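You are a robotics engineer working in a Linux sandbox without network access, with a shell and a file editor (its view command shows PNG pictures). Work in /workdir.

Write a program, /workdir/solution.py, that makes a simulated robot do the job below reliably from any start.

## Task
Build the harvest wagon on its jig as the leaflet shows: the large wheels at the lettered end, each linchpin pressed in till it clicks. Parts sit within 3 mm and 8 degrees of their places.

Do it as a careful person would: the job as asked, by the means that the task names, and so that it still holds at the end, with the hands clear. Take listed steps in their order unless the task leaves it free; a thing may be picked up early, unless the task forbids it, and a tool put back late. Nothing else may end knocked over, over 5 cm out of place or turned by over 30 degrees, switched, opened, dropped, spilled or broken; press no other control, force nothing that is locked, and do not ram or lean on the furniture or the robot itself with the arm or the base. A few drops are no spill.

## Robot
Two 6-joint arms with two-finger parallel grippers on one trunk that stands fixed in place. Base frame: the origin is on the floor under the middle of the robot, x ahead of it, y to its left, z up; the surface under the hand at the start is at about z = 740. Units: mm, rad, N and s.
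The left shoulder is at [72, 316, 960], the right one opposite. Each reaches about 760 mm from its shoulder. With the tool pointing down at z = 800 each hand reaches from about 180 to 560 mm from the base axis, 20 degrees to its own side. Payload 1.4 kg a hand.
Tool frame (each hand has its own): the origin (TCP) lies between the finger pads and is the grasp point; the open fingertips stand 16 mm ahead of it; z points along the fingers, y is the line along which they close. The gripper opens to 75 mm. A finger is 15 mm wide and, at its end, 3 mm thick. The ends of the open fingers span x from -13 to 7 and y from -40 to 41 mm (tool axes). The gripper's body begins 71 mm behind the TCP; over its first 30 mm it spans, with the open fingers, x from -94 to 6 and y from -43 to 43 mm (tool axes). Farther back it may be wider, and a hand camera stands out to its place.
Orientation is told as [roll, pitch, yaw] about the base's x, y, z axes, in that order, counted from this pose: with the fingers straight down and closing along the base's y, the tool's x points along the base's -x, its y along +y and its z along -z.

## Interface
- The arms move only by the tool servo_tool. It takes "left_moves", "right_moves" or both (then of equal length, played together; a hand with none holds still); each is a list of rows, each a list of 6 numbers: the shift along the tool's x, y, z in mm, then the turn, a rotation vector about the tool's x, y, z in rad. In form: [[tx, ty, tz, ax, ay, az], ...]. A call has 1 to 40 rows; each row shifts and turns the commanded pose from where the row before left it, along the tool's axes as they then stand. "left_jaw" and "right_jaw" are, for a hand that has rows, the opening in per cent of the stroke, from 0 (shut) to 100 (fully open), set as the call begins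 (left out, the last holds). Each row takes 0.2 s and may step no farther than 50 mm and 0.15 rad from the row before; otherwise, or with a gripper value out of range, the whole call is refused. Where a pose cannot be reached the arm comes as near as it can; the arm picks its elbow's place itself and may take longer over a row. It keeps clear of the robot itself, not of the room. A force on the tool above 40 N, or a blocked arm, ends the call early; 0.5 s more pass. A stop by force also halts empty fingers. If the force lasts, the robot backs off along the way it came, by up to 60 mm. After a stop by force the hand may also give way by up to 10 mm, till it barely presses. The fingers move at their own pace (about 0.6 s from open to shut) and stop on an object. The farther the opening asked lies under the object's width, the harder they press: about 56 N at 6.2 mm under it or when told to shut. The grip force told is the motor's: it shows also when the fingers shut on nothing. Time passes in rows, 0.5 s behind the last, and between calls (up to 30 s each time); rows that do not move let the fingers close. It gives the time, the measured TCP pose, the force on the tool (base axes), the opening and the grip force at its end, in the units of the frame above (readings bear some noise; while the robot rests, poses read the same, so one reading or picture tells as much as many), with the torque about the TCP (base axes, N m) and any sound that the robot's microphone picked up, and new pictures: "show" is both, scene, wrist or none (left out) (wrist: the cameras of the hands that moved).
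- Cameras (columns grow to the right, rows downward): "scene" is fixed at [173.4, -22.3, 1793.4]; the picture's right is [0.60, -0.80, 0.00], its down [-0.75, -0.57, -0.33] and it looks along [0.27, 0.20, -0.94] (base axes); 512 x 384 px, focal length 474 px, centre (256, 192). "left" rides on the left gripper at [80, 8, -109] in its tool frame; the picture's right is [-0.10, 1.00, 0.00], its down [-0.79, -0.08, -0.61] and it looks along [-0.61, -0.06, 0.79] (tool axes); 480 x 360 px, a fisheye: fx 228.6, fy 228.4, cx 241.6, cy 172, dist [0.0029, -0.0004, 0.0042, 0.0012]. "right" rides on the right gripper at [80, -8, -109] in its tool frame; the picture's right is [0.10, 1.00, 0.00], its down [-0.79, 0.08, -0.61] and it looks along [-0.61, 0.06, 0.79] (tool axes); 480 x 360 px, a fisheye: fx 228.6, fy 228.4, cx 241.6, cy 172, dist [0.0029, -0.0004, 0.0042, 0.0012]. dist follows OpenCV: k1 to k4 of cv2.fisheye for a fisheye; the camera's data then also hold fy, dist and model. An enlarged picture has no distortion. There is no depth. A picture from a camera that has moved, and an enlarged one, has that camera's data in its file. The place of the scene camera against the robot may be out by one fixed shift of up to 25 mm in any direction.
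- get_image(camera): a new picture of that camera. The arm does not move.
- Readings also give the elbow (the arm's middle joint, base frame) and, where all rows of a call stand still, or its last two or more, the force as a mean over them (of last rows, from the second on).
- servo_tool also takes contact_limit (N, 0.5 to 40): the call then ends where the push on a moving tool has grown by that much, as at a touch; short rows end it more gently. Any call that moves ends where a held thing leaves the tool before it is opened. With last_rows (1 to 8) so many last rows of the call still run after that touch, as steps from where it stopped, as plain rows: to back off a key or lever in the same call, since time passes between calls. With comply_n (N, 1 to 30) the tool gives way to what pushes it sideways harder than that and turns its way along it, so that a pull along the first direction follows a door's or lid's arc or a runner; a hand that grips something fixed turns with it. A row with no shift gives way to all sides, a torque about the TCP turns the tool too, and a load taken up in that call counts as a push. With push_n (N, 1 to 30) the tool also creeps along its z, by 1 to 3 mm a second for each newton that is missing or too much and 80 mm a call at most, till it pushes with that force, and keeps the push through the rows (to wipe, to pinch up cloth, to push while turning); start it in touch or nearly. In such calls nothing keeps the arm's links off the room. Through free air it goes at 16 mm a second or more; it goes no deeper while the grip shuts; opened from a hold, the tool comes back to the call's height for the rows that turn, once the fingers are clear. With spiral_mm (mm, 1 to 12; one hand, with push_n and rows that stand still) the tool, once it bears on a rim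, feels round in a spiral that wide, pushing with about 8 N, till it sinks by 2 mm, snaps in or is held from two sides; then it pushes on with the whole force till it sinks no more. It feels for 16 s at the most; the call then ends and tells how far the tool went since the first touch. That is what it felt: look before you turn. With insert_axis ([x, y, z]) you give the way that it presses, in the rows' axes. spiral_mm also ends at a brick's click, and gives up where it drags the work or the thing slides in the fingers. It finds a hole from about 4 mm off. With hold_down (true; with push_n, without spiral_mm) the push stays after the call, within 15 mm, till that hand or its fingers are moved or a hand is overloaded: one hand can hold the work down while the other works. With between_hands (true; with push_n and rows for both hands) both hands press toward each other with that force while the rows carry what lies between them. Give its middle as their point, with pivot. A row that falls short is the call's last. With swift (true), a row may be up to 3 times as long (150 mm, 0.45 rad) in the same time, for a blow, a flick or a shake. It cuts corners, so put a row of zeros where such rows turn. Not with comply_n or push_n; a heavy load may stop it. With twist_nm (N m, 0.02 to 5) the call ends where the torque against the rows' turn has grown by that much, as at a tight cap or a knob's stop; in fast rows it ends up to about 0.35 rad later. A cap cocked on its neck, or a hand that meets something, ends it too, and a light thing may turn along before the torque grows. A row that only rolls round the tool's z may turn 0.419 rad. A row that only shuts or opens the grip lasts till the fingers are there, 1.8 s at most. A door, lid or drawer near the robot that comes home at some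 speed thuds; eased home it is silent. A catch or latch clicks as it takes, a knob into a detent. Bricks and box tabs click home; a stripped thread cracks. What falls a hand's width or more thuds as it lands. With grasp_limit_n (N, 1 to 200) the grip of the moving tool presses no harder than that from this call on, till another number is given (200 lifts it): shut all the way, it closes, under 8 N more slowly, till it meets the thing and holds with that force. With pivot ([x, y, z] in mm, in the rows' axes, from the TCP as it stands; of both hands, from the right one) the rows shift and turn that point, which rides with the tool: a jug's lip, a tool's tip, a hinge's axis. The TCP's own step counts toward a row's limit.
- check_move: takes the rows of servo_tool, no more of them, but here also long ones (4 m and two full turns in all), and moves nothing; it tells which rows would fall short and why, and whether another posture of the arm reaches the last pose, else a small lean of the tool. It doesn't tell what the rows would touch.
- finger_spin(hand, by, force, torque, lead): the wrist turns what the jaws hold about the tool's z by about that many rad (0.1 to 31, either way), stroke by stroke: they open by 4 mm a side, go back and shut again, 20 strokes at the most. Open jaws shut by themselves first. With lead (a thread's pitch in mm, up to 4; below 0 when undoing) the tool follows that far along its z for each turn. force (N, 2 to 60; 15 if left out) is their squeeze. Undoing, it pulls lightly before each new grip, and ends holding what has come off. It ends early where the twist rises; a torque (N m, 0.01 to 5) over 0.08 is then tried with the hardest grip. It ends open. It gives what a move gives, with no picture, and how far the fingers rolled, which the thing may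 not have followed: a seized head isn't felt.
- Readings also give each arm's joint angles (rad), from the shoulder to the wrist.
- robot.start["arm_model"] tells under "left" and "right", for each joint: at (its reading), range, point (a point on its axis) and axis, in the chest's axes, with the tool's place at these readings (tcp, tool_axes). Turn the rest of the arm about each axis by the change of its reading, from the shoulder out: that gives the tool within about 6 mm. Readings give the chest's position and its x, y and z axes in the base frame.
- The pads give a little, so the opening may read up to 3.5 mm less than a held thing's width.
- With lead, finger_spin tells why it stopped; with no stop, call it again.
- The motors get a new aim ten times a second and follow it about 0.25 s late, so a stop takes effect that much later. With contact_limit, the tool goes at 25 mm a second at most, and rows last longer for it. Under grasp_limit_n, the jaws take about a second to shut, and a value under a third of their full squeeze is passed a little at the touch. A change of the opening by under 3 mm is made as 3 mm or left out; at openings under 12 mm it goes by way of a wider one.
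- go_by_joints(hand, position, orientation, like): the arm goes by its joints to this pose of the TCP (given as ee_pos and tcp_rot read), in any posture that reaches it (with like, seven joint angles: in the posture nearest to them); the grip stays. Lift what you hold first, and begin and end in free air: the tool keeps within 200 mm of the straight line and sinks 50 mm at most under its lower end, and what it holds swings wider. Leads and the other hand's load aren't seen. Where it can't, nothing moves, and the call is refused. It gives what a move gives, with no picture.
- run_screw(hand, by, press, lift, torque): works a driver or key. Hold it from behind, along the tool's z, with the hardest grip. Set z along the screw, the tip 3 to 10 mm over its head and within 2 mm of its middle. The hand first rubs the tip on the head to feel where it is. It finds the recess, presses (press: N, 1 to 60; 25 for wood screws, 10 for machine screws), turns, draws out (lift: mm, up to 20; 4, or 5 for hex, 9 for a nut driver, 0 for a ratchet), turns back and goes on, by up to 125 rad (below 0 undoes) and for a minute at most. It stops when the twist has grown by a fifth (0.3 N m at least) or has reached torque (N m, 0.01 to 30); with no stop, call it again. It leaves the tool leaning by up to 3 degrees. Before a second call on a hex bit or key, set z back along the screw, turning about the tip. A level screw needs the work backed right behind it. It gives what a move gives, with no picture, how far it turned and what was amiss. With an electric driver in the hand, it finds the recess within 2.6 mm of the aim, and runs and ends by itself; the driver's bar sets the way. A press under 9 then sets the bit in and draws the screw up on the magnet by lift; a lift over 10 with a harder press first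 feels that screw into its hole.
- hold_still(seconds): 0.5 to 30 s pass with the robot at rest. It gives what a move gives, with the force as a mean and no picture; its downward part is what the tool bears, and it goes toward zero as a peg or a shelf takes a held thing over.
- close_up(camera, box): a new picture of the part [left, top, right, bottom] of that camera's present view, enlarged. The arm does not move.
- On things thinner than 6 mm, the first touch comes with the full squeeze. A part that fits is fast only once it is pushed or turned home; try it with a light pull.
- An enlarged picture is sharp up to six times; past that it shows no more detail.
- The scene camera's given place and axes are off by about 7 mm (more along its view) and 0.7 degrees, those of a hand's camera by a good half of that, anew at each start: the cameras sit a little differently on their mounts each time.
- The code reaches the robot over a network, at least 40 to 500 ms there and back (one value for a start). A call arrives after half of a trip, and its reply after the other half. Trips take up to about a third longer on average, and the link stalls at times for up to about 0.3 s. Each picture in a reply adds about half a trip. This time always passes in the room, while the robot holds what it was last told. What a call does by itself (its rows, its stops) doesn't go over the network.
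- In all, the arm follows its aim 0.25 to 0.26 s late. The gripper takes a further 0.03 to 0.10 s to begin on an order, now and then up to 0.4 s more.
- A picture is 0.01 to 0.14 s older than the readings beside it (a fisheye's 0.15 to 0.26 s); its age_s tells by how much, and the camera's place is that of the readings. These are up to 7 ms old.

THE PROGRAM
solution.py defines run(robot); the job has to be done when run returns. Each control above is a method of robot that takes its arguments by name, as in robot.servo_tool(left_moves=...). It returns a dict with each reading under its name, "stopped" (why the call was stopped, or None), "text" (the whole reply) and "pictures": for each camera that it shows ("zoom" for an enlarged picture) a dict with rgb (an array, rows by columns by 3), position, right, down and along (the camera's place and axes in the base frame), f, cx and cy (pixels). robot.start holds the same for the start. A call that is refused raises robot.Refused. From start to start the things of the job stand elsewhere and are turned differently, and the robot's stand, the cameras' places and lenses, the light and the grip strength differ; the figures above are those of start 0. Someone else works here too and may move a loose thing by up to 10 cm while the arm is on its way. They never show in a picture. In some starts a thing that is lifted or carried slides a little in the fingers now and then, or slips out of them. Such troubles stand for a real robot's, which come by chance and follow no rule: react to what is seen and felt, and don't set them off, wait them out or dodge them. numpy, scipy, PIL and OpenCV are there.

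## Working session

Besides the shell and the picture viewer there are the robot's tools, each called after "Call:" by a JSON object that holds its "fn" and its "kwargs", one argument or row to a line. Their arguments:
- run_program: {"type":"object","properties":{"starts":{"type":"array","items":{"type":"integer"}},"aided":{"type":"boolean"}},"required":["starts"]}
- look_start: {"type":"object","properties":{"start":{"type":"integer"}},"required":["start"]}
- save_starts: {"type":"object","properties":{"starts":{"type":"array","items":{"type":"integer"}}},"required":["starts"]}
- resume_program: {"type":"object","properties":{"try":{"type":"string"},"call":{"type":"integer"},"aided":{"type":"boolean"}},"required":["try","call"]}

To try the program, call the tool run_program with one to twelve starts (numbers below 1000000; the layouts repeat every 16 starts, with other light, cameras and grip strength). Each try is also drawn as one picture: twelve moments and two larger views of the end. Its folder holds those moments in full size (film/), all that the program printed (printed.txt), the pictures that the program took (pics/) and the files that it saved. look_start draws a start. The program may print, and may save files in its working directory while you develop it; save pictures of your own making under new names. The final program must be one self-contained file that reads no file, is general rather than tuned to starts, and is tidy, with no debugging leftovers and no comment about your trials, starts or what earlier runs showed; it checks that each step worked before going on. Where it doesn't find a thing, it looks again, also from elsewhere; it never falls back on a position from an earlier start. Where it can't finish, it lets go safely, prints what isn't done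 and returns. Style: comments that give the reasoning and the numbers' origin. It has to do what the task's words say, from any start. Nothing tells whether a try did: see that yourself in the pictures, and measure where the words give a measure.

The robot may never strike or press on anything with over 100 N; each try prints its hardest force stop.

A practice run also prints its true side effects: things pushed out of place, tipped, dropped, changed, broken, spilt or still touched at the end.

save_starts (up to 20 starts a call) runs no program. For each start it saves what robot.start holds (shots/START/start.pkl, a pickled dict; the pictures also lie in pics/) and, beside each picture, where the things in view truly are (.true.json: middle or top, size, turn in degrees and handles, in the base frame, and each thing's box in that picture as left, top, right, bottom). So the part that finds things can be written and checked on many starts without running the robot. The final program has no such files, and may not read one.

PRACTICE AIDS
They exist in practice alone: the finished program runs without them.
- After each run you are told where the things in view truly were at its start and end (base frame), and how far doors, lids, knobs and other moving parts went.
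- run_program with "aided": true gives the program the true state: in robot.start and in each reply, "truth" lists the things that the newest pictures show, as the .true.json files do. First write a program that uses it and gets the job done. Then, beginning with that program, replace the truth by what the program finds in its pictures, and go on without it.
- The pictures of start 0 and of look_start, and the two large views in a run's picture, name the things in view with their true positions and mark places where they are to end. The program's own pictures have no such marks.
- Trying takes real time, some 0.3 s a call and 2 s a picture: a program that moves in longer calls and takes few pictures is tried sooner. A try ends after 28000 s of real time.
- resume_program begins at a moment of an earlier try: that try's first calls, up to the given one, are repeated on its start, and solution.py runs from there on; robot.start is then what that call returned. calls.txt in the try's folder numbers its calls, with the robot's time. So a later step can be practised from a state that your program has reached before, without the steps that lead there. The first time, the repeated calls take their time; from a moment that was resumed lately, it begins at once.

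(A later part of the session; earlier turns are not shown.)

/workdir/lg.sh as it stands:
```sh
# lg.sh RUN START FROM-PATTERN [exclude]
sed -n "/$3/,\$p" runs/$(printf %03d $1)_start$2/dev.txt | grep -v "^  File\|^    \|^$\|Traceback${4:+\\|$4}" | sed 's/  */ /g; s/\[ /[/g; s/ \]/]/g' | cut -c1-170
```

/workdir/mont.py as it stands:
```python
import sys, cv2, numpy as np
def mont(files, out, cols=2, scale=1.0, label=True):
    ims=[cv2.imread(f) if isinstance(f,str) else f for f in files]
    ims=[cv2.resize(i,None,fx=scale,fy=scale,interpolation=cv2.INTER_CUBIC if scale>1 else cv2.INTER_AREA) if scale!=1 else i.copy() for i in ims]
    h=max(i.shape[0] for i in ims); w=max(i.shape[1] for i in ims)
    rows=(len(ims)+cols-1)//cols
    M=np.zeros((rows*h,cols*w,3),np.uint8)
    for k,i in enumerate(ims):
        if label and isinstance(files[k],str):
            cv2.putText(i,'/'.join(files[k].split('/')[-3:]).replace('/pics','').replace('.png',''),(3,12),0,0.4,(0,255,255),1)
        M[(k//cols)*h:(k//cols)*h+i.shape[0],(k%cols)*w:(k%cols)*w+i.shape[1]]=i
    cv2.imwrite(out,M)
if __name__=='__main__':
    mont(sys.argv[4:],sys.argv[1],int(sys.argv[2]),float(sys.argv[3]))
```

```bash
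cd /workdir && bash lg.sh 37 124 "===== front right wheel" "settle\|fit WAGON\|review\|fit TIPS" | awk '/===== front left linch/{s=1} /===== front right linch/{s=0} !s' | grep -v "check_grip\|line_up" | head -120
```

```text
[254 587s] ===== front right wheel
[254 587s] pick small wheel [440.34 -198.62 768.88] right lean 16.0 [0. 0. 0.] 43.8
[258 601s] fit SMALL look_at pics [258] agree 0.86 n 203/252 move [-0.4 -0.61 0.09] [0.54 -0.06 -0.08] sd [0.17 0.21 0.85]
[260 606s] fit SMALL look_at pics [260] agree 0.88 n 183/224 move [0.05 0.08 -0.11] [-0.41 0.05 -0.09] sd [0.11 0.17 0.54]
[262 612s] at [-0.14 -0.57 0.96 0.01 0. -0.]
[263 614s] opening 42.8 43.8
[265 615s] grip [-0.67 0.01 8.79] [-0.01 -0.18 0.]
[265 615s] insert front right wheel right lean 21.0 q [0.26 1.17 0.92 1.25 1.24 1.86]
[269 627s] grip [-0.65 0.02 8.82] [-0.01 -0.09 -0.]
[273 637s] grip [-0.69 0.01 8.86] [-0.03 -0.08 0.04]
[273 637s] miss [-0.59 0. -0.6] short 45.42 tilt [0.03 0.02 -0.29]
[274 645s] miss [0.73 -0. 0.4] short 33.07 tilt [-0.23 -0.17 0.05]
[276 645s] grip [-0.95 0.04 9.21] [-0.06 -4.51 0.12]
[276 645s] miss [-0.16 0. -2.12] short 35.63 tilt [-5.97 0.28 0.83]
[277 651s] stroke 4 [-12.8 -2.5 0.3] [0.8 -0.3 0.7]
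[279 651s] grip [-1.43 -0.01 9.61] [-0.08 -5.21 0.18]
[279 651s] miss [-0.32 0. -0.58] short 0.15 tilt [0.84 -0.57 -0.53]
[279 651s] miss [-0.32 0. -0.58] short 0.15 tilt [0.84 -0.57 -0.53]
[282 655s] fit SMALL look_at pics [282] agree 0.84 n 172/210 move [0.78 -0.92 0.19] [-1.05 0. 0.5] sd [0.17 0.12 0.65]
[352 858s] ===== front right linchpin
[352 858s] pick linchpin [302.97 9.32 745.5] left lean 21.0 [-0. -0. -9.] 3.2
[357 880s] fit PIN look_at pics [357] agree 0.90 n 70/81 move [0.51 1.21 1.89] [-0.22 -0.03 0.31] sd [0.64 0.81 1.33]
[359 885s] fit PIN look_at pics [359] agree 0.90 n 69/81 move [-0.37 0.08 0.32] [-0.09 0. -0.24] sd [0.56 0.82 1.1]
[361 890s] at [-0.89 0.51 -0.55 -0. -0.01 -0.]
[362 892s] opening 1.7 3.2
[364 893s] grip [1.8 -0.11 13.17] [-0.08 -1.15 -0.35]
[364 893s] hand over [374.49 6.74 885.87] leans [np.float64(54.0), np.float64(31.0)] [0. 0. 11.] 11
[367 908s] grip [1.6 -0.12 13.27] [-0.08 -1.93 -0.37]
[377 929s] at [0.53 -0.16 0.2 -0. 0. -0.]
[378 931s] opening 9.4 11
[382 938s] grip [0.71 -0.08 12.82] [0.09 -0.46 0.]
[382 938s] insert front right linchpin right lean 0.0 q [0.32 0.9 1.25 0.99 1.56 1.79]
[382 938s] steady left [-62. 30. 68.] lean 15.0
[390 964s] bear [-62.6 30.54 69.42] force [-0.2 0.3 5.7]
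[394 974s] grip [0.57 -0.12 13.01] [0.33 -0.33 0.01]
[400 984s] grip [0.34 -0.24 13.4] [0.59 -0.24 -0.01]
[400 984s] miss [0.69 -0.42 0.] short 18.88 tilt [-0.07 0.23 -0.13]
[401 993s] miss [0.07 0.18 0.] short 9.8 tilt [0.09 -0.21 0.16]
[403 993s] grip [0.32 -0.11 13.4] [0.51 -0.14 -0.01]
[403 993s] miss [0.08 0.54 0.] short 10.05 tilt [0.4 -0.24 0.12]
[404 999s] stroke 4 [1.1 0.4 2.4] [0.6 -0.7 5.1]
[406 999s] grip [0.23 -0.09 13.49] [0.51 -0.3 -0.]
[406 999s] miss [0.1 0.44 0.] short 6.07 tilt [0.01 0.01 -0.08]
[406 999s] miss [0.1 0.44 0.] short 6.07 tilt [0.01 0.01 -0.08]
[407 1004s] stroke 18 [6.9 1.6 3.1] [0.1 -0.1 5.8]
[409 1004s] grip [0.19 -0.05 13.56] [0.51 -0.04 -0.]
[409 1004s] miss [0.13 0.53 0.] short 3.7 tilt [0.73 0.08 0.1]
[410 1010s] stroke 24 [10.2 4.4 0.6] [0.7 -1.6 5.8]
[412 1010s] grip [0.16 -0.04 13.56] [0.52 0.47 -0.]
[412 1010s] miss [0.05 0.47 0.] short 3.63 tilt [0.86 -0.2 -0.09]
[413 1016s] stroke 31.0 [9.6 2.9 0.7] [-1.1 0.1 5.]
[415 1016s] grip [0.1 -0.03 13.52] [0.55 1.07 -0.01]
[415 1016s] miss [0.05 0.38 0.] short 3.51 tilt [1. -0.06 0.06]
[416 1022s] stroke 31.0 [-7.1 -3. 1.4] [1. 0.2 6.6]
[418 1022s] grip [0.01 -0.02 13.43] [0.56 1.88 -0.01]
[418 1022s] miss [0.06 0.28 0.] short 3.41 tilt [1.03 -0.24 -0.06]
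[421 1026s] fit PIN look_at pics [421] agree 0.90 n 46/51 move [-0.32 -0.13 0.86] [0.24 -0.07 0.24] sd [0.22 0.8 1.68]
[424 1036s] TROUBLE front right linchpin the front right linchpin is not home
[435 1046s] steady left [-62. 30. 68.] lean 15.0
[442 1075s] bear [-61.6 29.97 68.98] force [-1.9 1.2 4.7]
[442 1075s] pick linchpin [486.49 -100.63 778.91] right lean 30.0 [0. 0. 7.5] 11
[445 1083s] fit PIN look_at pics [445] agree 0.93 n 37/40 move [1.59 0.53 -0.33] [0.09 0.07 0.29] sd [0.35 2.22 1.81]
[447 1088s] fit PIN look_at pics [447] agree 0.80 n 35/44 move [-0.03 -0.09 0.08] [-0.01 0.01 0.13] sd [0.35 1.96 1.35]
[450 1097s] at [-1.3 -3.22 -1.73 0.01 0. -0.01]
[451 1098s] opening 9.4 11
[453 1098s] grip [2.95 0.02 13.79] [-0.1 0.01 0.06]
[453 1098s] miss [0.45 0.77 0.] short 6.21 tilt [0.01 0.24 0.51]
[454 1104s] stroke 18 [5.9 2.1 1.9] [-1.1 1.3 5.4]
[456 1104s] grip [3.01 -0.02 13.53] [-0.13 0.41 0.08]
[456 1104s] miss [0.22 0.07 0.] short 4.86 tilt [-0.26 -0.02 -0.12]
[457 1110s] stroke 24 [9. 0.6 2.3] [-2.7 2.4 4.2]
[459 1110s] grip [2.92 -0.03 13.4] [-0.16 0.43 0.1]
[459 1110s] miss [0.13 -0.52 0.] short 4.81 tilt [0.39 -0.07 -0.49]
[460 1115s] stroke 31.0 [-10.5 -2.6 1.5] [1.8 -2.2 4.4]
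[462 1115s] grip [2.6 -0.04 13.15] [-0.2 0.08 0.14]
[462 1115s] miss [0.25 -0.57 0.] short 4.66 tilt [0.35 0.11 -0.08]
[463 1121s] stroke 31.0 [8.4 1.3 1.1] [-0.7 0.4 4.6]
[465 1121s] grip [2.41 -0.05 12.86] [-0.24 -0.45 0.16]
[465 1121s] miss [0.2 -0.71 0.] short 4.59 tilt [0.61 0.32 -0.23]
[468 1125s] fit PIN look_at pics [468] agree 0.90 n 28/31 move [-0.36 -0.19 -0.06] [0.12 -0.03 0.22] sd [0.37 2.44 1.9]
[471 1133s] TROUBLE front right linchpin the front right linchpin is not home
[482 1141s] steady left [-62. 30. 68.] lean 15.0
[489 1173s] bear [-61.41 30.59 69.83] force [1.9 -1.1 5.5]
[489 1173s] pick linchpin [486.57 -101.49 778.68] right lean 30.0 [0. 0. 7.5] 11
[492 1182s] fit PIN look_at pics [492] agree 0.91 n 31/34 move [-0.63 -1.07 -0.02] [0.08 -0.05 0.03] sd [0.73 1.74 1.44]
[495 1192s] fit PIN look_at pics [495] agree 0.92 n 35/38 move [-0.03 -0.1 0.47] [-0.01 0.04 -0.4] sd [0.59 1.39 0.89]
[498 1200s] at [-1.16 -1.59 -3.21 0.01 0. -0.]
[499 1202s] opening 9.4 11
[501 1202s] grip [2.42 0.01 14.74] [-0.12 -3.11 0.06]
[501 1202s] miss [2.03 -2.6 0.] short 6.27 tilt [-0.41 -0.74 -0.73]
[502 1208s] stroke 18 [1.6 -0.7 1.7] [1. -1.7 5.3]
[504 1208s] grip [2.23 0.03 14.98] [-0.21 -4.76 0.11]
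[504 1208s] miss [1.65 -2.14 0.] short 6.2 tilt [1.25 0.27 -0.24]
[505 1213s] stroke 24 [6.8 0.3 1.6] [5.7 -5.6 6.]
[507 1213s] grip [1.99 0.04 15.06] [-0.29 -5.79 0.15]
[507 1213s] miss [1.48 -2.25 0.] short 6.18 tilt [0.61 0.08 -0.34]
[508 1219s] stroke 31.0 [-4.8 -2.2 1.3] [4.5 -3.7 5.]
[510 1219s] grip [0.96 0.07 14.27] [-0.32 -5.99 0.16]
[510 1219s] miss [1.3 -2.17 0.] short 5.86 tilt [-0.25 -0.37 -0.19]
[511 1225s] stroke 31.0 [2.5 -0.4 2.] [3.9 -5. 5.3]
[513 1225s] grip [0.73 -0. 14.06] [-0.29 -6.36 0.14]
[513 1225s] miss [1.04 -2.19 0.] short 5.75 tilt [0.11 0.02 -0.33]
[516 1229s] fit PIN look_at pics [516] agree 0.92 n 34/37 move [-0.75 0.34 0.68] [-0.02 0.09 0.14] sd [0.99 2.37 2.17]
[519 1239s] TROUBLE front right linchpin the front right linchpin is not home
[530 1250s] steady left [-62. 30. 68.] lean 21.0
[537 1280s] bear [-62.48 30.96 69.51] force [-2.7 3. 3.9]
[537 1280s] pick linchpin [486.31 -100.24 779.29] right lean 48.0 [0. 0. 11.] 11
[540 1290s] fit PIN look_at pics [540] agree 0.81 n 30/36 move [-1.26 -1.04 -0.41] [-0.01 -0.03 -0.39] sd [0.97 2.31 0.91]
[543 1299s] fit PIN look_at pics [543] agree 0.73 n 29/39 move [0.34 -0.71 0.01] [0.09 -0.09 -0.18] sd [0.84 1.99 0.59]
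[547 1310s] at [0.27 0.38 0.06 -0. 0. 0.]
[548 1312s] opening 9.5 11
[550 1312s] grip [0.42 -0.09 12.32] [0.07 0.65 -0.1]
[550 1312s] miss [0.35 -1.33 0.] short 2.01 tilt [-0.46 -0.54 -0.12]
[551 1318s] stroke 18 [-11. -1.5 2.2] [-0.7 0.3 6.1]
[553 1318s] grip [0.37 -0.09 12.26] [0.09 1.11 -0.13]
[553 1318s] miss [0.93 -2.15 0.] short 2.05 tilt [-0.62 -0.19 -0.11]
[554 1323s] stroke 24 [11.6 -0.5 0.5] [-1.7 2.6 5.5]
[556 1323s] grip [0.33 -0.04 12.18] [0.07 1.21 -0.1]
[556 1323s] miss [1.01 -2.52 0.] short 2.06 tilt [-0.54 -0.01 -0.14]
[557 1329s] stroke 31.0 [-7.8 -2.1 -0.1] [-4.2 3.4 4.2]
```

```bash
cd /workdir && python3 ov.py 37 124 3 0.85 279 282 394p 400p 418p 421p && bash lg.sh 37 124 "===== pumpkin" "settle\|fit WAGON\|review\|fit TIPS" | grep -v "check_grip\|line_up" | head -64; grep -n "TROUBLE\|TEXT\|=====" runs/037_start124/dev.txt | tail -22 | cut -c1-150
```

```text
6
[712 1664s] ===== pumpkin
[712 1664s] pick pumpkin [553.92 -179.05 767.88] right lean 1.0 [0. 0. 20.] 52.5
[716 1682s] fit PUMPKIN look_at pics [716] agree 0.89 n 215/249 move [0.49 -1.67 -1.16] [0.48 -0.8 -0.46] sd [0.11 0.16 0.32]
[719 1692s] fit PUMPKIN look_at pics [719] agree 0.90 n 215/247 move [-0.18 0.65 -0.43] [0.3 -0.47 0.1] sd [0.11 0.19 0.27]
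[720 1695s] at [-0.04 0.31 -0.34 0. -0. 0.]
[721 1696s] opening 50.5 52.5
[723 1698s] grip [0.39 -0.03 8.99] [-0.11 -2.45 0.03]
[723 1698s] insert pumpkin right lean 2.0 q [0.74 0.8 1.27 1.07 1.6 -1.59]
[727 1706s] grip [0.43 -0.08 8.96] [-0.76 -2.63 -0.2]
[731 1716s] grip [0.44 -0.03 8.84] [-1.12 -2.59 -0.32]
[731 1716s] miss [-0.5 -0.18 0.] short 18.01 tilt [-1.05 0.58 0.2]
[732 1724s] miss [0.54 0.31 0.] short 6.69 tilt [-0.19 -0.11 -0.09]
[734 1724s] grip [0.47 -0.01 8.85] [-1.14 -2.52 -0.39]
[734 1724s] miss [0.29 0.47 0.] short 6.95 tilt [-0.29 -0.13 0.12]
[735 1730s] stroke 4 [-0.5 0.8 0.5] [0.6 0.1 0.5]
[737 1730s] grip [0.48 -0.03 8.77] [-1.12 -2.2 -0.45]
[737 1730s] miss [0.18 -0.58 0.] short 2.15 tilt [-0.26 -0.2 -0.26]
[737 1730s] miss [0.18 -0.58 0.] short 2.15 tilt [-0.26 -0.2 -0.26]
[738 1736s] stroke 8 [7.2 7.8 0.5] [0.2 0.5 -0.2]
[740 1736s] grip [0.51 -0.03 8.79] [-1.16 -2.78 -0.47]
[740 1736s] miss [0.14 -0.09 0.] short 2.0 tilt [0.35 0.38 -0.04]
[741 1741s] stroke 8 [-3.6 -3. -1.1] [-0.5 0.4 -0.5]
[743 1741s] grip [0.52 -0. 8.77] [-1.16 -3.2 -0.43]
[743 1741s] miss [0.45 0.15 0.] short 3.28 tilt [0.36 0.37 -0.31]
[746 1746s] fit PUMPKIN look_at pics [746] agree 0.90 n 214/246 move [-0.8 -0.51 -0.23] [-1.26 -0.26 -0.68] sd [0.16 0.16 0.4]
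[746 1746s] TROUBLE pumpkin the pumpkin is not home
[756 1758s] pick pumpkin [424.88 -23.81 837.28] right lean 0.0 [0. 0. 20.] 52.5
[759 1774s] fit PUMPKIN look_at pics [759] agree 0.91 n 212/242 move [-0.18 1.02 -1.43] [0.48 0.32 -0.53] sd [0.14 0.18 0.42]
[762 1783s] fit PUMPKIN look_at pics [762] agree 0.76 n 175/238 move [0.33 -0.04 -0.53] [-0.22 -0.05 -0.04] sd [0.16 0.22 0.35]
[764 1789s] at [-0.2 -0. -0.97 0. -0. 0.]
[765 1791s] opening 50.3 52.5
[767 1791s] grip [0.77 -0.04 9.06] [-0.05 -2.43 -0.]
[767 1791s] miss [0.48 0.33 0.] short 2.09 tilt [-0.25 0.23 -0.74]
[768 1797s] stroke 8 [5.4 2.1 1.4] [0.9 0.9 0.8]
[770 1797s] grip [0.74 -0.06 9.11] [0.01 -2.48 -0.06]
[770 1797s] miss [0.37 0.35 0.] short 2.14 tilt [-0.02 0.02 -0.05]
[771 1802s] stroke 8 [-3.9 -1.6 -0.3] [0.6 0. 0.3]
[773 1802s] grip [0.76 -0.06 9.09] [0. -2.55 -0.04]
[773 1802s] miss [0.42 0.33 0.] short 2.12 tilt [-0.04 0.13 0.02]
[776 1806s] fit PUMPKIN look_at pics [776] agree 0.90 n 215/245 move [-0.93 -0.47 0.92] [-0. 0.05 0.28] sd [0.14 0.19 0.41]
[776 1806s] TROUBLE pumpkin the pumpkin is not home
[786 1817s] pick pumpkin [424.34 -22.95 835.06] right lean 0.0 [0. 0. 20.] 52.5
[789 1832s] fit PUMPKIN look_at pics [789] agree 0.84 n 200/246 move [1.87 -0.94 0.68] [1.48 0.67 0.49] sd [0.12 0.21 0.38]
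[792 1841s] fit PUMPKIN look_at pics [792] agree 0.77 n 181/241 move [-0.08 -0.47 -0.41] [0.8 0.6 -0.34] sd [0.13 0.24 0.34]
[794 1847s] at [-0.48 -0.38 0.23 0. -0. -0.]
[795 1849s] opening 47.4 52.5
[797 1849s] miss [0.75 -1.14 0.] short 2.08 tilt [1.46 0.69 0.1]
[798 1854s] stroke 8 [2.3 2.3 1.] [0.3 0.7 -1.3]
[800 1854s] miss [0.83 -1.29 0.] short 1.3 tilt [0.28 0.16 -0.3]
[801 1860s] stroke 8 [-0.6 0.2 -0.6] [0. 0.3 0.3]
[803 1860s] miss [0.9 -1.3 0.] short 1.34 tilt [0.06 0.02 -0.26]
[806 1864s] fit PUMPKIN look_at pics [806] agree 0.88 n 212/249 move [0.43 0.22 1.96] [1.41 0.73 8.27] sd [0.12 0.21 0.37]
[806 1864s] ===== left stake side
[806 1864s] pick stake side [386.33 -257.38 770.38] right lean 10.0 [-15. 0. 43.5] 8.7
[810 1878s] fit SIDE look_at pics [810] agree 0.81 n 176/250 move [1.44 -0.57 2.53] [-0.09 0.4 0.07] sd [0.55 0.19 2.]
[812 1884s] fit SIDE look_at pics [812] agree 0.66 n 107/194 move [-0.13 0.34 0.16] [0.4 0.11 0.01] sd [0.5 0.44 1.92]
[813 1887s] at [-0.76 0.25 0.18 -0. -0. 0.]
[814 1888s] opening 8.0 8.7
[816 1890s] grip [3.41 -0.04 11.82] [0.45 -0.09 -0.02]
[816 1890s] insert left stake side right lean 10.0 q [0.68 0.87 1.08 1.06 1.67 0.71]
[820 1899s] grip [3.27 -0.24 12.53] [-0.16 -0.56 0.02]
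[824 1909s] grip [3.28 -0.11 12.52] [-0.36 -0.64 0.02]
[824 1909s] miss [-1.09 -1.54 0.] short 14.89 tilt [-0.21 0.22 0.02]
[825 1917s] miss [0.2 -0.27 0.] short 6.5 tilt [-0.05 0.04 -0.06]
52:[83 148s] ===== rear right wheel
84:[111 216s] ===== rear left linchpin
136:[159 366s] TEXT ['heard: snap'] None
143:[167 378s] ===== rear right linchpin
185:[206 501s] TEXT ['heard: snap'] None
192:[213 513s] TROUBLE rear right linchpin the left arm cannot reach that far
204:[228 523s] ===== front left wheel
236:[254 587s] ===== front right wheel
269:[282 655s] ===== front left linchpin
332:[344 843s] TEXT ['heard: snap'] None
339:[352 858s] ===== front right linchpin
412:[424 1036s] TROUBLE front right linchpin the front right linchpin is not home
458:[471 1133s] TROUBLE front right linchpin the front right linchpin is not home
505:[519 1239s] TROUBLE front right linchpin the front right linchpin is not home
553:[568 1350s] TROUBLE front right linchpin the front right linchpin is not home
600:[616 1454s] TROUBLE front right linchpin the front right linchpin is not home
647:[664 1560s] TROUBLE front right linchpin the front right linchpin is not home
694:[712 1664s] ===== pumpkin
737:[746 1746s] TROUBLE pumpkin the pumpkin is not home
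768:[776 1806s] TROUBLE pumpkin the pumpkin is not home
796:[806 1864s] ===== left stake side
833:[836 1932s] ===== right stake side
```

View /workdir/v/a.png

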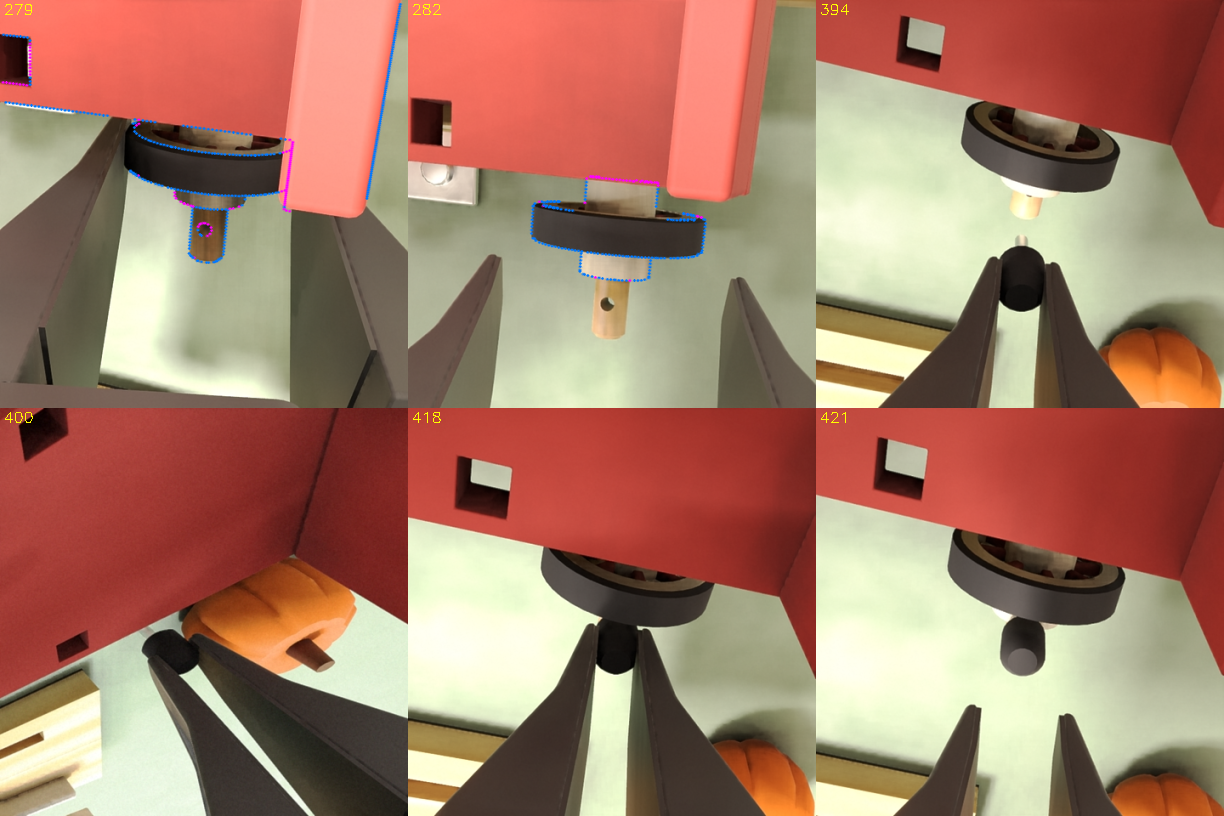

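```bash
cd /workdir && for d in runs/03[5-7]_start*; do echo -n "$(basename $d):$(grep -c 'heard: snap' $d/dev.txt) "; done; echo; for d in runs/03[5-7]_start*; do awk '/=====/{if(n~/wheel|pumpkin|side/)printf "%s ",s; n=$0} / miss /{for(i=1;i<=NF;i++)if($i=="short")s=$(i+1)} END{print s}' $d/dev.txt; done; bash lg.sh 37 119 "===== front right linch" "settle\|fit WAGON\|review\|fit TIPS" | grep -v "line_up" | awk '/===== pumpkin/{exit} 1' | head -75
```

```text
035_start80:4 035_start81:4 035_start83:4 035_start85:4 035_start91:4 035_start93:4 036_start100:3 036_start102:0 036_start103:2 036_start104:4 036_start105:4 036_start106:4 036_start108:0 036_start111:4 036_start98:4 037_start110:4 037_start116:4 037_start118:4 037_start119:4 037_start121:4 037_start124:3 
-0.74 -0.29 -1.27 -0.51 0.34 1.21 0.73
-0.9 -0.67 -1.19 -1.03 0.57 0.75 0.97
-0.66 -0.53 -0.38 -0.28 0.76 1.94 0.82
-0.55 -0.14 -0.7 -0.89 0.23 0.94 0.07
-0.89 -0.78 -0.91 -0.17 0.27 0.84 0.42
-0.9 -0.49 -1.06 -0.2 0.86 0.85 1.92
-0.78 -0.73 -1.1 0.19 0.48

-0.76 -0.79 -0.45 -1.28 -1.28
-0.83 -0.8 -0.24 -0.72 0.22 1.27 0.51
-0.77 0.09 -0.19 -0.1 0.55 0.89 0.89
-0.9 -0.28 -0.74 -0.19 0.8 1.15 1.11

-0.81 -0.78 -1.04 -0.08 0.8 0.89 0.83
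-0.88 -0.75 -0.7 -0.79 0.75 1.28 0.9
0.02 -0.04 -0.76 -0.65 0.74 1.49 1.4
-0.71 -0.81 -1.0 -1.29 0.66 0.84 0.44
-0.12 0.05 -0.36 0.12 0.51
-0.99 -0.92 -1.05 -0.99 1.06 0.76 0.69
-0.91 -0.15 -0.51 0.45 0.77 16.95
-0.07 -0.94 -0.06 0.15 1.34 0.56 0.19
[434 1138s] ===== front right linchpin
[434 1138s] pick linchpin [381.43 -35.69 746.06] left lean 17.0 [-0. -0. -9.] 3.2
[438 1157s] fit PIN look_at pics [438] agree 0.93 n 73/82 move [-1.18 0.27 0.6] [-0.17 -0.09 1.27] sd [0.14 0.81 1.12]
[441 1168s] fit PIN look_at pics [441] agree 0.94 n 69/76 move [0.06 0.52 -0.] [-0.13 -0.05 -0.05] sd [0.15 0.81 0.93]
[444 1177s] at [-0.33 0.59 -0.53 -0. 0. 0.]
[445 1179s] opening 1.8 3.2
[447 1181s] fit PIN check_grip pics [447] agree 0.92 n 48/52 move [0. -0.34 -0.24] [-0.97 0.09 -0.04] sd [0.25 0.89 0.94]
[447 1181s] grip [1.23 -0. 13.32] [-0.01 -0.97 -0.09]
[447 1181s] hand over [370. 2.59 889.66] leans [np.float64(15.0), np.float64(54.0)] [0. 0. 11.] 11
[450 1190s] fit PIN check_grip pics [450] agree 0.90 n 46/51 move [0.09 -0.08 0.03] [-0.34 -0.39 0.22] sd [0.63 0.7 0.96]
[450 1190s] grip [1.11 -0.02 13.32] [-0.03 -1.52 -0.21]
[450 1190s] TROUBLE front right linchpin the right arm finds no free way
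[461 1202s] fit PIN check_grip pics [461] agree 0.77 n 40/52 move [0.02 -0. 0.15] [0. -0.56 0.01] sd [1. 0.24 1.09]
[461 1202s] grip [1.06 -0.02 13.17] [-0.03 -2.07 -0.22]
[461 1202s] hand over [372.47 4.94 888.33] leans [np.float64(34.0), np.float64(34.0)] [0. 0. 11.] 11
[464 1222s] fit PIN check_grip pics [464] agree 0.92 n 46/50 move [0.08 -0.07 -0.09] [-0.04 -0.17 0.18] sd [0.72 0.72 0.87]
[464 1222s] grip [0.96 -0.01 13.26] [-0.04 -2.32 -0.27]
[476 1261s] at [0.38 0.41 0.56 -0. -0. -0.]
[477 1263s] opening 9.4 11
[481 1271s] fit PIN check_grip pics [481] agree 0.92 n 38/47 move [-0.63 0.53 -0.34] [-0.18 -0.19 -0.23] sd [0.26 0.37 1.35]
[481 1271s] grip [0.61 -0. 12.9] [-0.11 0.32 0.1]
[481 1271s] insert front right linchpin right lean 45.0 q [0.79 1.21 0.82 0.31 1.74 0.12]
[481 1271s] steady left [-62. 30. 68.] lean 15.0
[489 1301s] bear [-63.48 30.3 69.41] force [0.2 0.6 4.1]
[493 1310s] fit PIN check_grip pics [493] agree 0.57 n 10/19 move [0.04 0.02 0.09] [0.07 -0.1 -0.] sd [1.59 1.03 0.61]
[499 1321s] fit PIN check_grip pics [497, 499] agree 0.80 n 64/84 move [0.24 -0.04 0.14] [0.9 -1.66 0.02] sd [0.33 0.18 0.16]
[499 1321s] grip [0.38 -0.16 12.94] [-0.08 -1.57 0.04]
[499 1321s] miss [0.74 0.58 0.] short 19.47 tilt [0.99 -1.71 0.75]
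[500 1332s] miss [3.68 2.03 0.] short 10.1 tilt [0.47 -0.83 -0.16]
[502 1332s] fit PIN check_grip pics [502] agree 0.69 n 20/33 move [-0.07 0.05 -0.07] [-0.14 0.34 0.01] sd [1.55 0.98 0.6]
[502 1332s] grip [0.46 -0.08 12.96] [-0.12 -1.21 0.06]
[502 1332s] miss [4.46 1.75 0.] short 10.23 tilt [0.28 -0.62 0.01]
[502 1332s] NOT IN
[509 1344s] fit PIN check_grip pics [507, 509] agree 0.81 n 63/83 move [-0.45 -0.29 0.23] [0.4 -0.69 0.01] sd [0.33 0.17 0.14]
[509 1344s] grip [0.69 -0.1 12.43] [-0.13 -2. 0.05]
[509 1344s] miss [-0.45 1.58 0.] short 20.6 tilt [0.62 -0.52 0.54]
[510 1356s] miss [3.11 1.01 0.] short 10.46 tilt [0.4 -0.68 -0.27]
[512 1356s] fit PIN check_grip pics [512] agree 0.73 n 29/42 move [-0.01 0.01 -0.01] [0.06 -0.25 0.01] sd [1.58 0.98 0.62]
[512 1356s] grip [0.7 -0.09 12.43] [-0.08 -2.24 -0.]
[512 1356s] miss [4.08 0.29 0.] short 11.02 tilt [0.46 -1.11 -0.35]
[512 1356s] NOT IN
[518 1364s] fit PIN check_grip pics [516, 518] agree 0.82 n 59/76 move [0.41 0.18 -0.09] [0.09 -0.16 0.01] sd [0.36 0.18 0.16]
[518 1364s] grip [0.43 -0.14 12.79] [-0.09 -2.43 -0.01]
[518 1364s] miss [-0.52 0.49 0.] short 17.75 tilt [0.06 -0.18 0.08]
[519 1375s] miss [5.01 2.83 0.] short 7.53 tilt [0.77 -0.99 -0.09]
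[521 1375s] fit PIN check_grip pics [521] agree 0.67 n 18/30 move [-0.06 0.05 -0.06] [-0.09 0.28 0.01] sd [1.58 0.98 0.63]
[521 1375s] grip [0.5 -0.06 12.82] [-0.14 -2.14 0.02]
[521 1375s] miss [5.99 2.47 0.] short 7.21 tilt [0.71 -0.86 -0.17]
[521 1375s] NOT IN
[527 1383s] fit PIN check_grip pics [525, 527] agree 0.78 n 58/78 move [-0.41 -0.28 0.24] [-0.06 0.16 0.01] sd [0.36 0.18 0.14]
[527 1383s] grip [0.7 -0.1 12.3] [-0.17 -1.97 0.04]
[527 1383s] miss [-1.43 0.19 0.] short 18.21 tilt [-0.12 0.49 0.34]
[528 1394s] miss [2. 3.15 0.] short 11.07 tilt [0.58 -0.97 -0.01]
[530 1394s] fit PIN check_grip pics [530] agree 0.75 n 21/32 move [0.1 0.05 0.04] [0.17 -0.36 0.01] sd [1.57 0.99 0.61]
[530 1394s] grip [0.59 -0.11 12.35] [-0.15 -2.36 0.01]
[530 1394s] miss [3.37 2. 0.] short 10.81 tilt [0.78 -1.45 -0.1]
[530 1394s] NOT IN
[537 1407s] fit PIN check_grip pics [535, 537] agree 0.79 n 66/85 move [0. -0.02 0.05] [0.77 -1.17 0.02] sd [0.38 0.18 0.17]
[537 1407s] grip [0.56 -0.13 12.31] [-0.22 -3.76 0.06]
[537 1407s] miss [-0.69 0.67 0.] short 17.62 tilt [0.64 -0.93 0.07]
[538 1418s] miss [2.9 2.48 0.] short 11.91 tilt [0.5 -0.81 -0.13]
[540 1418s] fit PIN check_grip pics [540] agree 0.77 n 23/34 move [0.01 0.02 -0.09] [-0.16 0.24 0.01] sd [1.54 0.97 0.68]
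[540 1418s] grip [0.61 -0.11 12.39] [-0.22 -3.47 0.04]
[540 1418s] miss [2.42 2.52 0.] short 12.49 tilt [0.39 -0.65 -0.06]
[540 1418s] NOT IN
[546 1425s] fit PIN check_grip pics [544, 546] agree 0.80 n 60/79 move [-0.06 -0.05 0.12] [-0.89 1.43 0.01] sd [0.34 0.17 0.15]
[546 1425s] grip [0.59 -0.12 12.24] [-0.17 -1.79 -0.02]
[546 1425s] miss [-0.64 -1.02 0.] short 17.55 tilt [-1.08 1.53 -0.15]
[547 1437s] miss [4.41 2.22 0.] short 5.99 tilt [0.09 -0.49 -0.]
[549 1437s] fit PIN check_grip pics [549] agree 0.71 n 16/25 move [-0.05 0.02 -0.] [-0.06 0.2 0.01] sd [1.6 0.99 0.63]
[549 1437s] grip [0.62 -0.08 12.22] [-0.21 -1.6 0.01]
[549 1437s] miss [5.4 2.33 0.] short 6.18 tilt [0.1 -0.6 0.08]
[549 1437s] NOT IN
[555 1445s] fit PIN check_grip pics [553, 555] agree 0.82 n 64/82 move [0.34 0.05 -0.02] [0.17 -0.53 0.01] sd [0.35 0.17 0.15]
[555 1445s] grip [0.4 -0.2 12.45] [-0.14 -2.14 -0.07]
```

```bash
cd /workdir && for d in runs/03[5-7]_start*; do echo -n "$(basename $d): "; grep "review .* wheel" $d/dev.txt | tail -4 | sed 's/.*review //; s/\[ */ /; s/  */ /g' | awk '{printf "%s a%.1f n%d/%d y%+.1f | ", substr($1,1,1),$3,$5,$6,$8}'; echo; done; bash lg.sh 37 124 "===== front left linch" "settle\|fit PIN\|review\|fit TIPS\|grip" | awk '/===== front right/{exit} 1' | tail -28
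```

```text
035_start80: s a0.8 n87/103 y-1.7 | l a0.6 n59/92 y-1.4 | l a1.0 n72/75 y+0.4 | s a0.9 n57/60 y+1.4 | 
035_start81: l a0.9 n124/133 y-0.6 | s a1.0 n130/130 y-1.9 | s a0.0 n0/0 y+0.0 | l a1.0 n58/60 y+1.4 | 
035_start83: s a0.7 n74/106 y-0.7 | l a0.5 n48/85 y-0.8 | l a0.9 n85/90 y+1.6 | s a1.0 n67/67 y+0.6 | 
035_start85: s a0.9 n114/124 y-1.8 | l a0.8 n106/138 y-0.6 | s a0.9 n12/14 y+1.1 | l a1.0 n65/66 y+1.4 | 
035_start91: l a0.8 n110/130 y-0.9 | s a1.0 n130/134 y-0.2 | s a0.0 n0/0 y+0.0 | l a1.0 n57/59 y+0.3 | 
035_start93: l a0.9 n108/123 y-1.1 | s a1.0 n130/134 y-1.8 | s a0.0 n0/0 y+0.0 | l a1.0 n67/69 y+1.5 | 
036_start100: 
036_start102: 
036_start103: 
036_start104: s a0.9 n87/94 y+1.6 | l a0.8 n64/81 y+1.9 | s a0.9 n123/142 y-0.3 | l a0.8 n90/120 y-0.3 | 
036_start105: 
036_start106: s a0.8 n103/131 y+1.8 | l a0.6 n84/133 y+1.8 | l a1.0 n61/64 y-0.9 | s a0.0 n0/0 y+0.0 | 
036_start108: 
036_start111: l a0.7 n60/89 y-0.3 | s a0.7 n73/99 y-1.4 | l a0.9 n87/98 y+1.7 | s a1.0 n66/67 y+1.3 | 
036_start98: l a0.7 n67/92 y-0.1 | s a0.8 n79/97 y-0.2 | l a0.9 n84/90 y+1.6 | s a0.9 n72/78 y+1.3 | 
037_start110: l a0.7 n67/100 y+2.1 | s a0.9 n130/143 y+0.9 | l a1.0 n89/94 y-0.7 | s a0.9 n78/88 y-0.7 | 
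037_start116: l a0.7 n66/88 y-0.3 | s a1.0 n64/67 y-0.1 | l a0.9 n90/96 y+1.4 | s a0.8 n92/112 y-0.1 | 
037_start118: s a0.9 n132/150 y-0.8 | s a0.9 n92/110 y-0.7 | 
037_start119: l a0.7 n87/125 y+1.4 | s a0.8 n147/174 y+1.7 | s a1.0 n81/85 y-1.7 | l a0.9 n85/91 y-0.2 | 
037_start121: 
037_start124: l a1.0 n63/67 y+1.4 | s a1.0 n126/132 y-4.8 | s a0.0 n0/0 y+0.0 | l a0.8 n108/132 y-1.3 | 
[294 716s] hand over [372.47 -4.94 888.33] leans [np.float64(34.0), np.float64(49.0)] [0. 0. 11.] 11
[308 754s] at [-0.43 0.57 -0.45 -0. -0. 0.]
[309 756s] opening 9.4 11
[313 763s] insert front left linchpin left lean 30.0 q [0.43 0.96 1.15 0.91 1.04 -1.36]
[313 763s] steady right [-62. -30. 68.] lean 15.0
[318 781s] fit WAGON look_in pics [318] agree 0.95 n 204/259 move [1.17 1.56 0.07] [0.37 0.62 0.36] sd [0.31 0.44 0.72]
[321 792s] bear [-61.99 -31.22 69.5] force [-5. -2.7 6.3]
[325 802s] fit WAGON look_in pics [324, 325] agree 0.84 n 315/467 move [1.51 0.5 0.62] [-0.57 -0.07 0.33] sd [0.16 0.46 0.46]
[329 812s] fit WAGON look_in pics [328, 329] agree 0.85 n 242/357 move [0.12 0.14 0.08] [-0.26 0.09 -0.11] sd [0.19 0.52 0.44]
[330 812s] fit WAGON look_in pics [330] agree 0.80 n 160/248 move [-0.21 -0.6 -0.53] [0.19 0.06 0.02] sd [0.46 0.51 0.52]
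[331 812s] miss [-0.44 -1.39 0.] short 17.94 tilt [-0.86 -0.02 0.23]
[332 821s] miss [0.84 -0.64 0.] short 9.44 tilt [-0.25 -0.18 -0.02]
[334 821s] fit WAGON look_in pics [333, 334] agree 0.79 n 210/309 move [0.46 -0.31 -0.49] [0.11 -0.01 -0.24] sd [0.24 0.59 0.47]
[334 821s] miss [0.18 -0.37 0.] short 9.91 tilt [-1.14 0.17 0.21]
[335 826s] stroke 4 [-10.6 3.9 0.5] [0.8 0.2 5.9]
[337 826s] fit WAGON look_in pics [336, 337] agree 0.80 n 210/287 move [-0.66 -0.18 -0.78] [-0.11 0.08 -0.03] sd [0.23 0.62 0.46]
[337 826s] miss [0.12 -0.05 0.] short 6.23 tilt [-0.34 0.29 0.17]
[337 826s] miss [0.12 -0.05 0.] short 6.23 tilt [-0.34 0.29 0.17]
[338 832s] stroke 18 [-7.6 2.2 0.3] [0.8 0.2 5.7]
[340 832s] fit WAGON look_in pics [339, 340] agree 0.86 n 218/271 move [-0.16 -0.46 0.48] [-0.13 -0.02 -0.09] sd [0.23 0.62 0.47]
[340 832s] miss [0.15 0.25 0.] short 4.45 tilt [0.08 0.01 0.1]
[341 838s] stroke 24 [-10.3 4.6 -0.2] [0.1 0.7 6.5]
[343 838s] fit WAGON look_in pics [342, 343] agree 0.86 n 189/237 move [-0.18 0.13 0.86] [0.08 0.03 0.06] sd [0.23 0.61 0.46]
[343 838s] miss [0.25 1. 0.] short 2.5 tilt [-0.73 0. -0.04]
[344 843s] TEXT ['heard: snap'] None
[344 843s] stroke 31.0 [11. -5. -0.2] [-0.3 0.6 4.4]
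[346 843s] fit WAGON look_in pics [345, 346] agree 0.88 n 196/232 move [1.01 1.13 0.41] [-0.23 -0.14 0.28] sd [0.22 0.57 0.42]
[346 843s] miss [0.19 0.47 0.] short 0.07 tilt [0.11 -0.36 -0.23]
```

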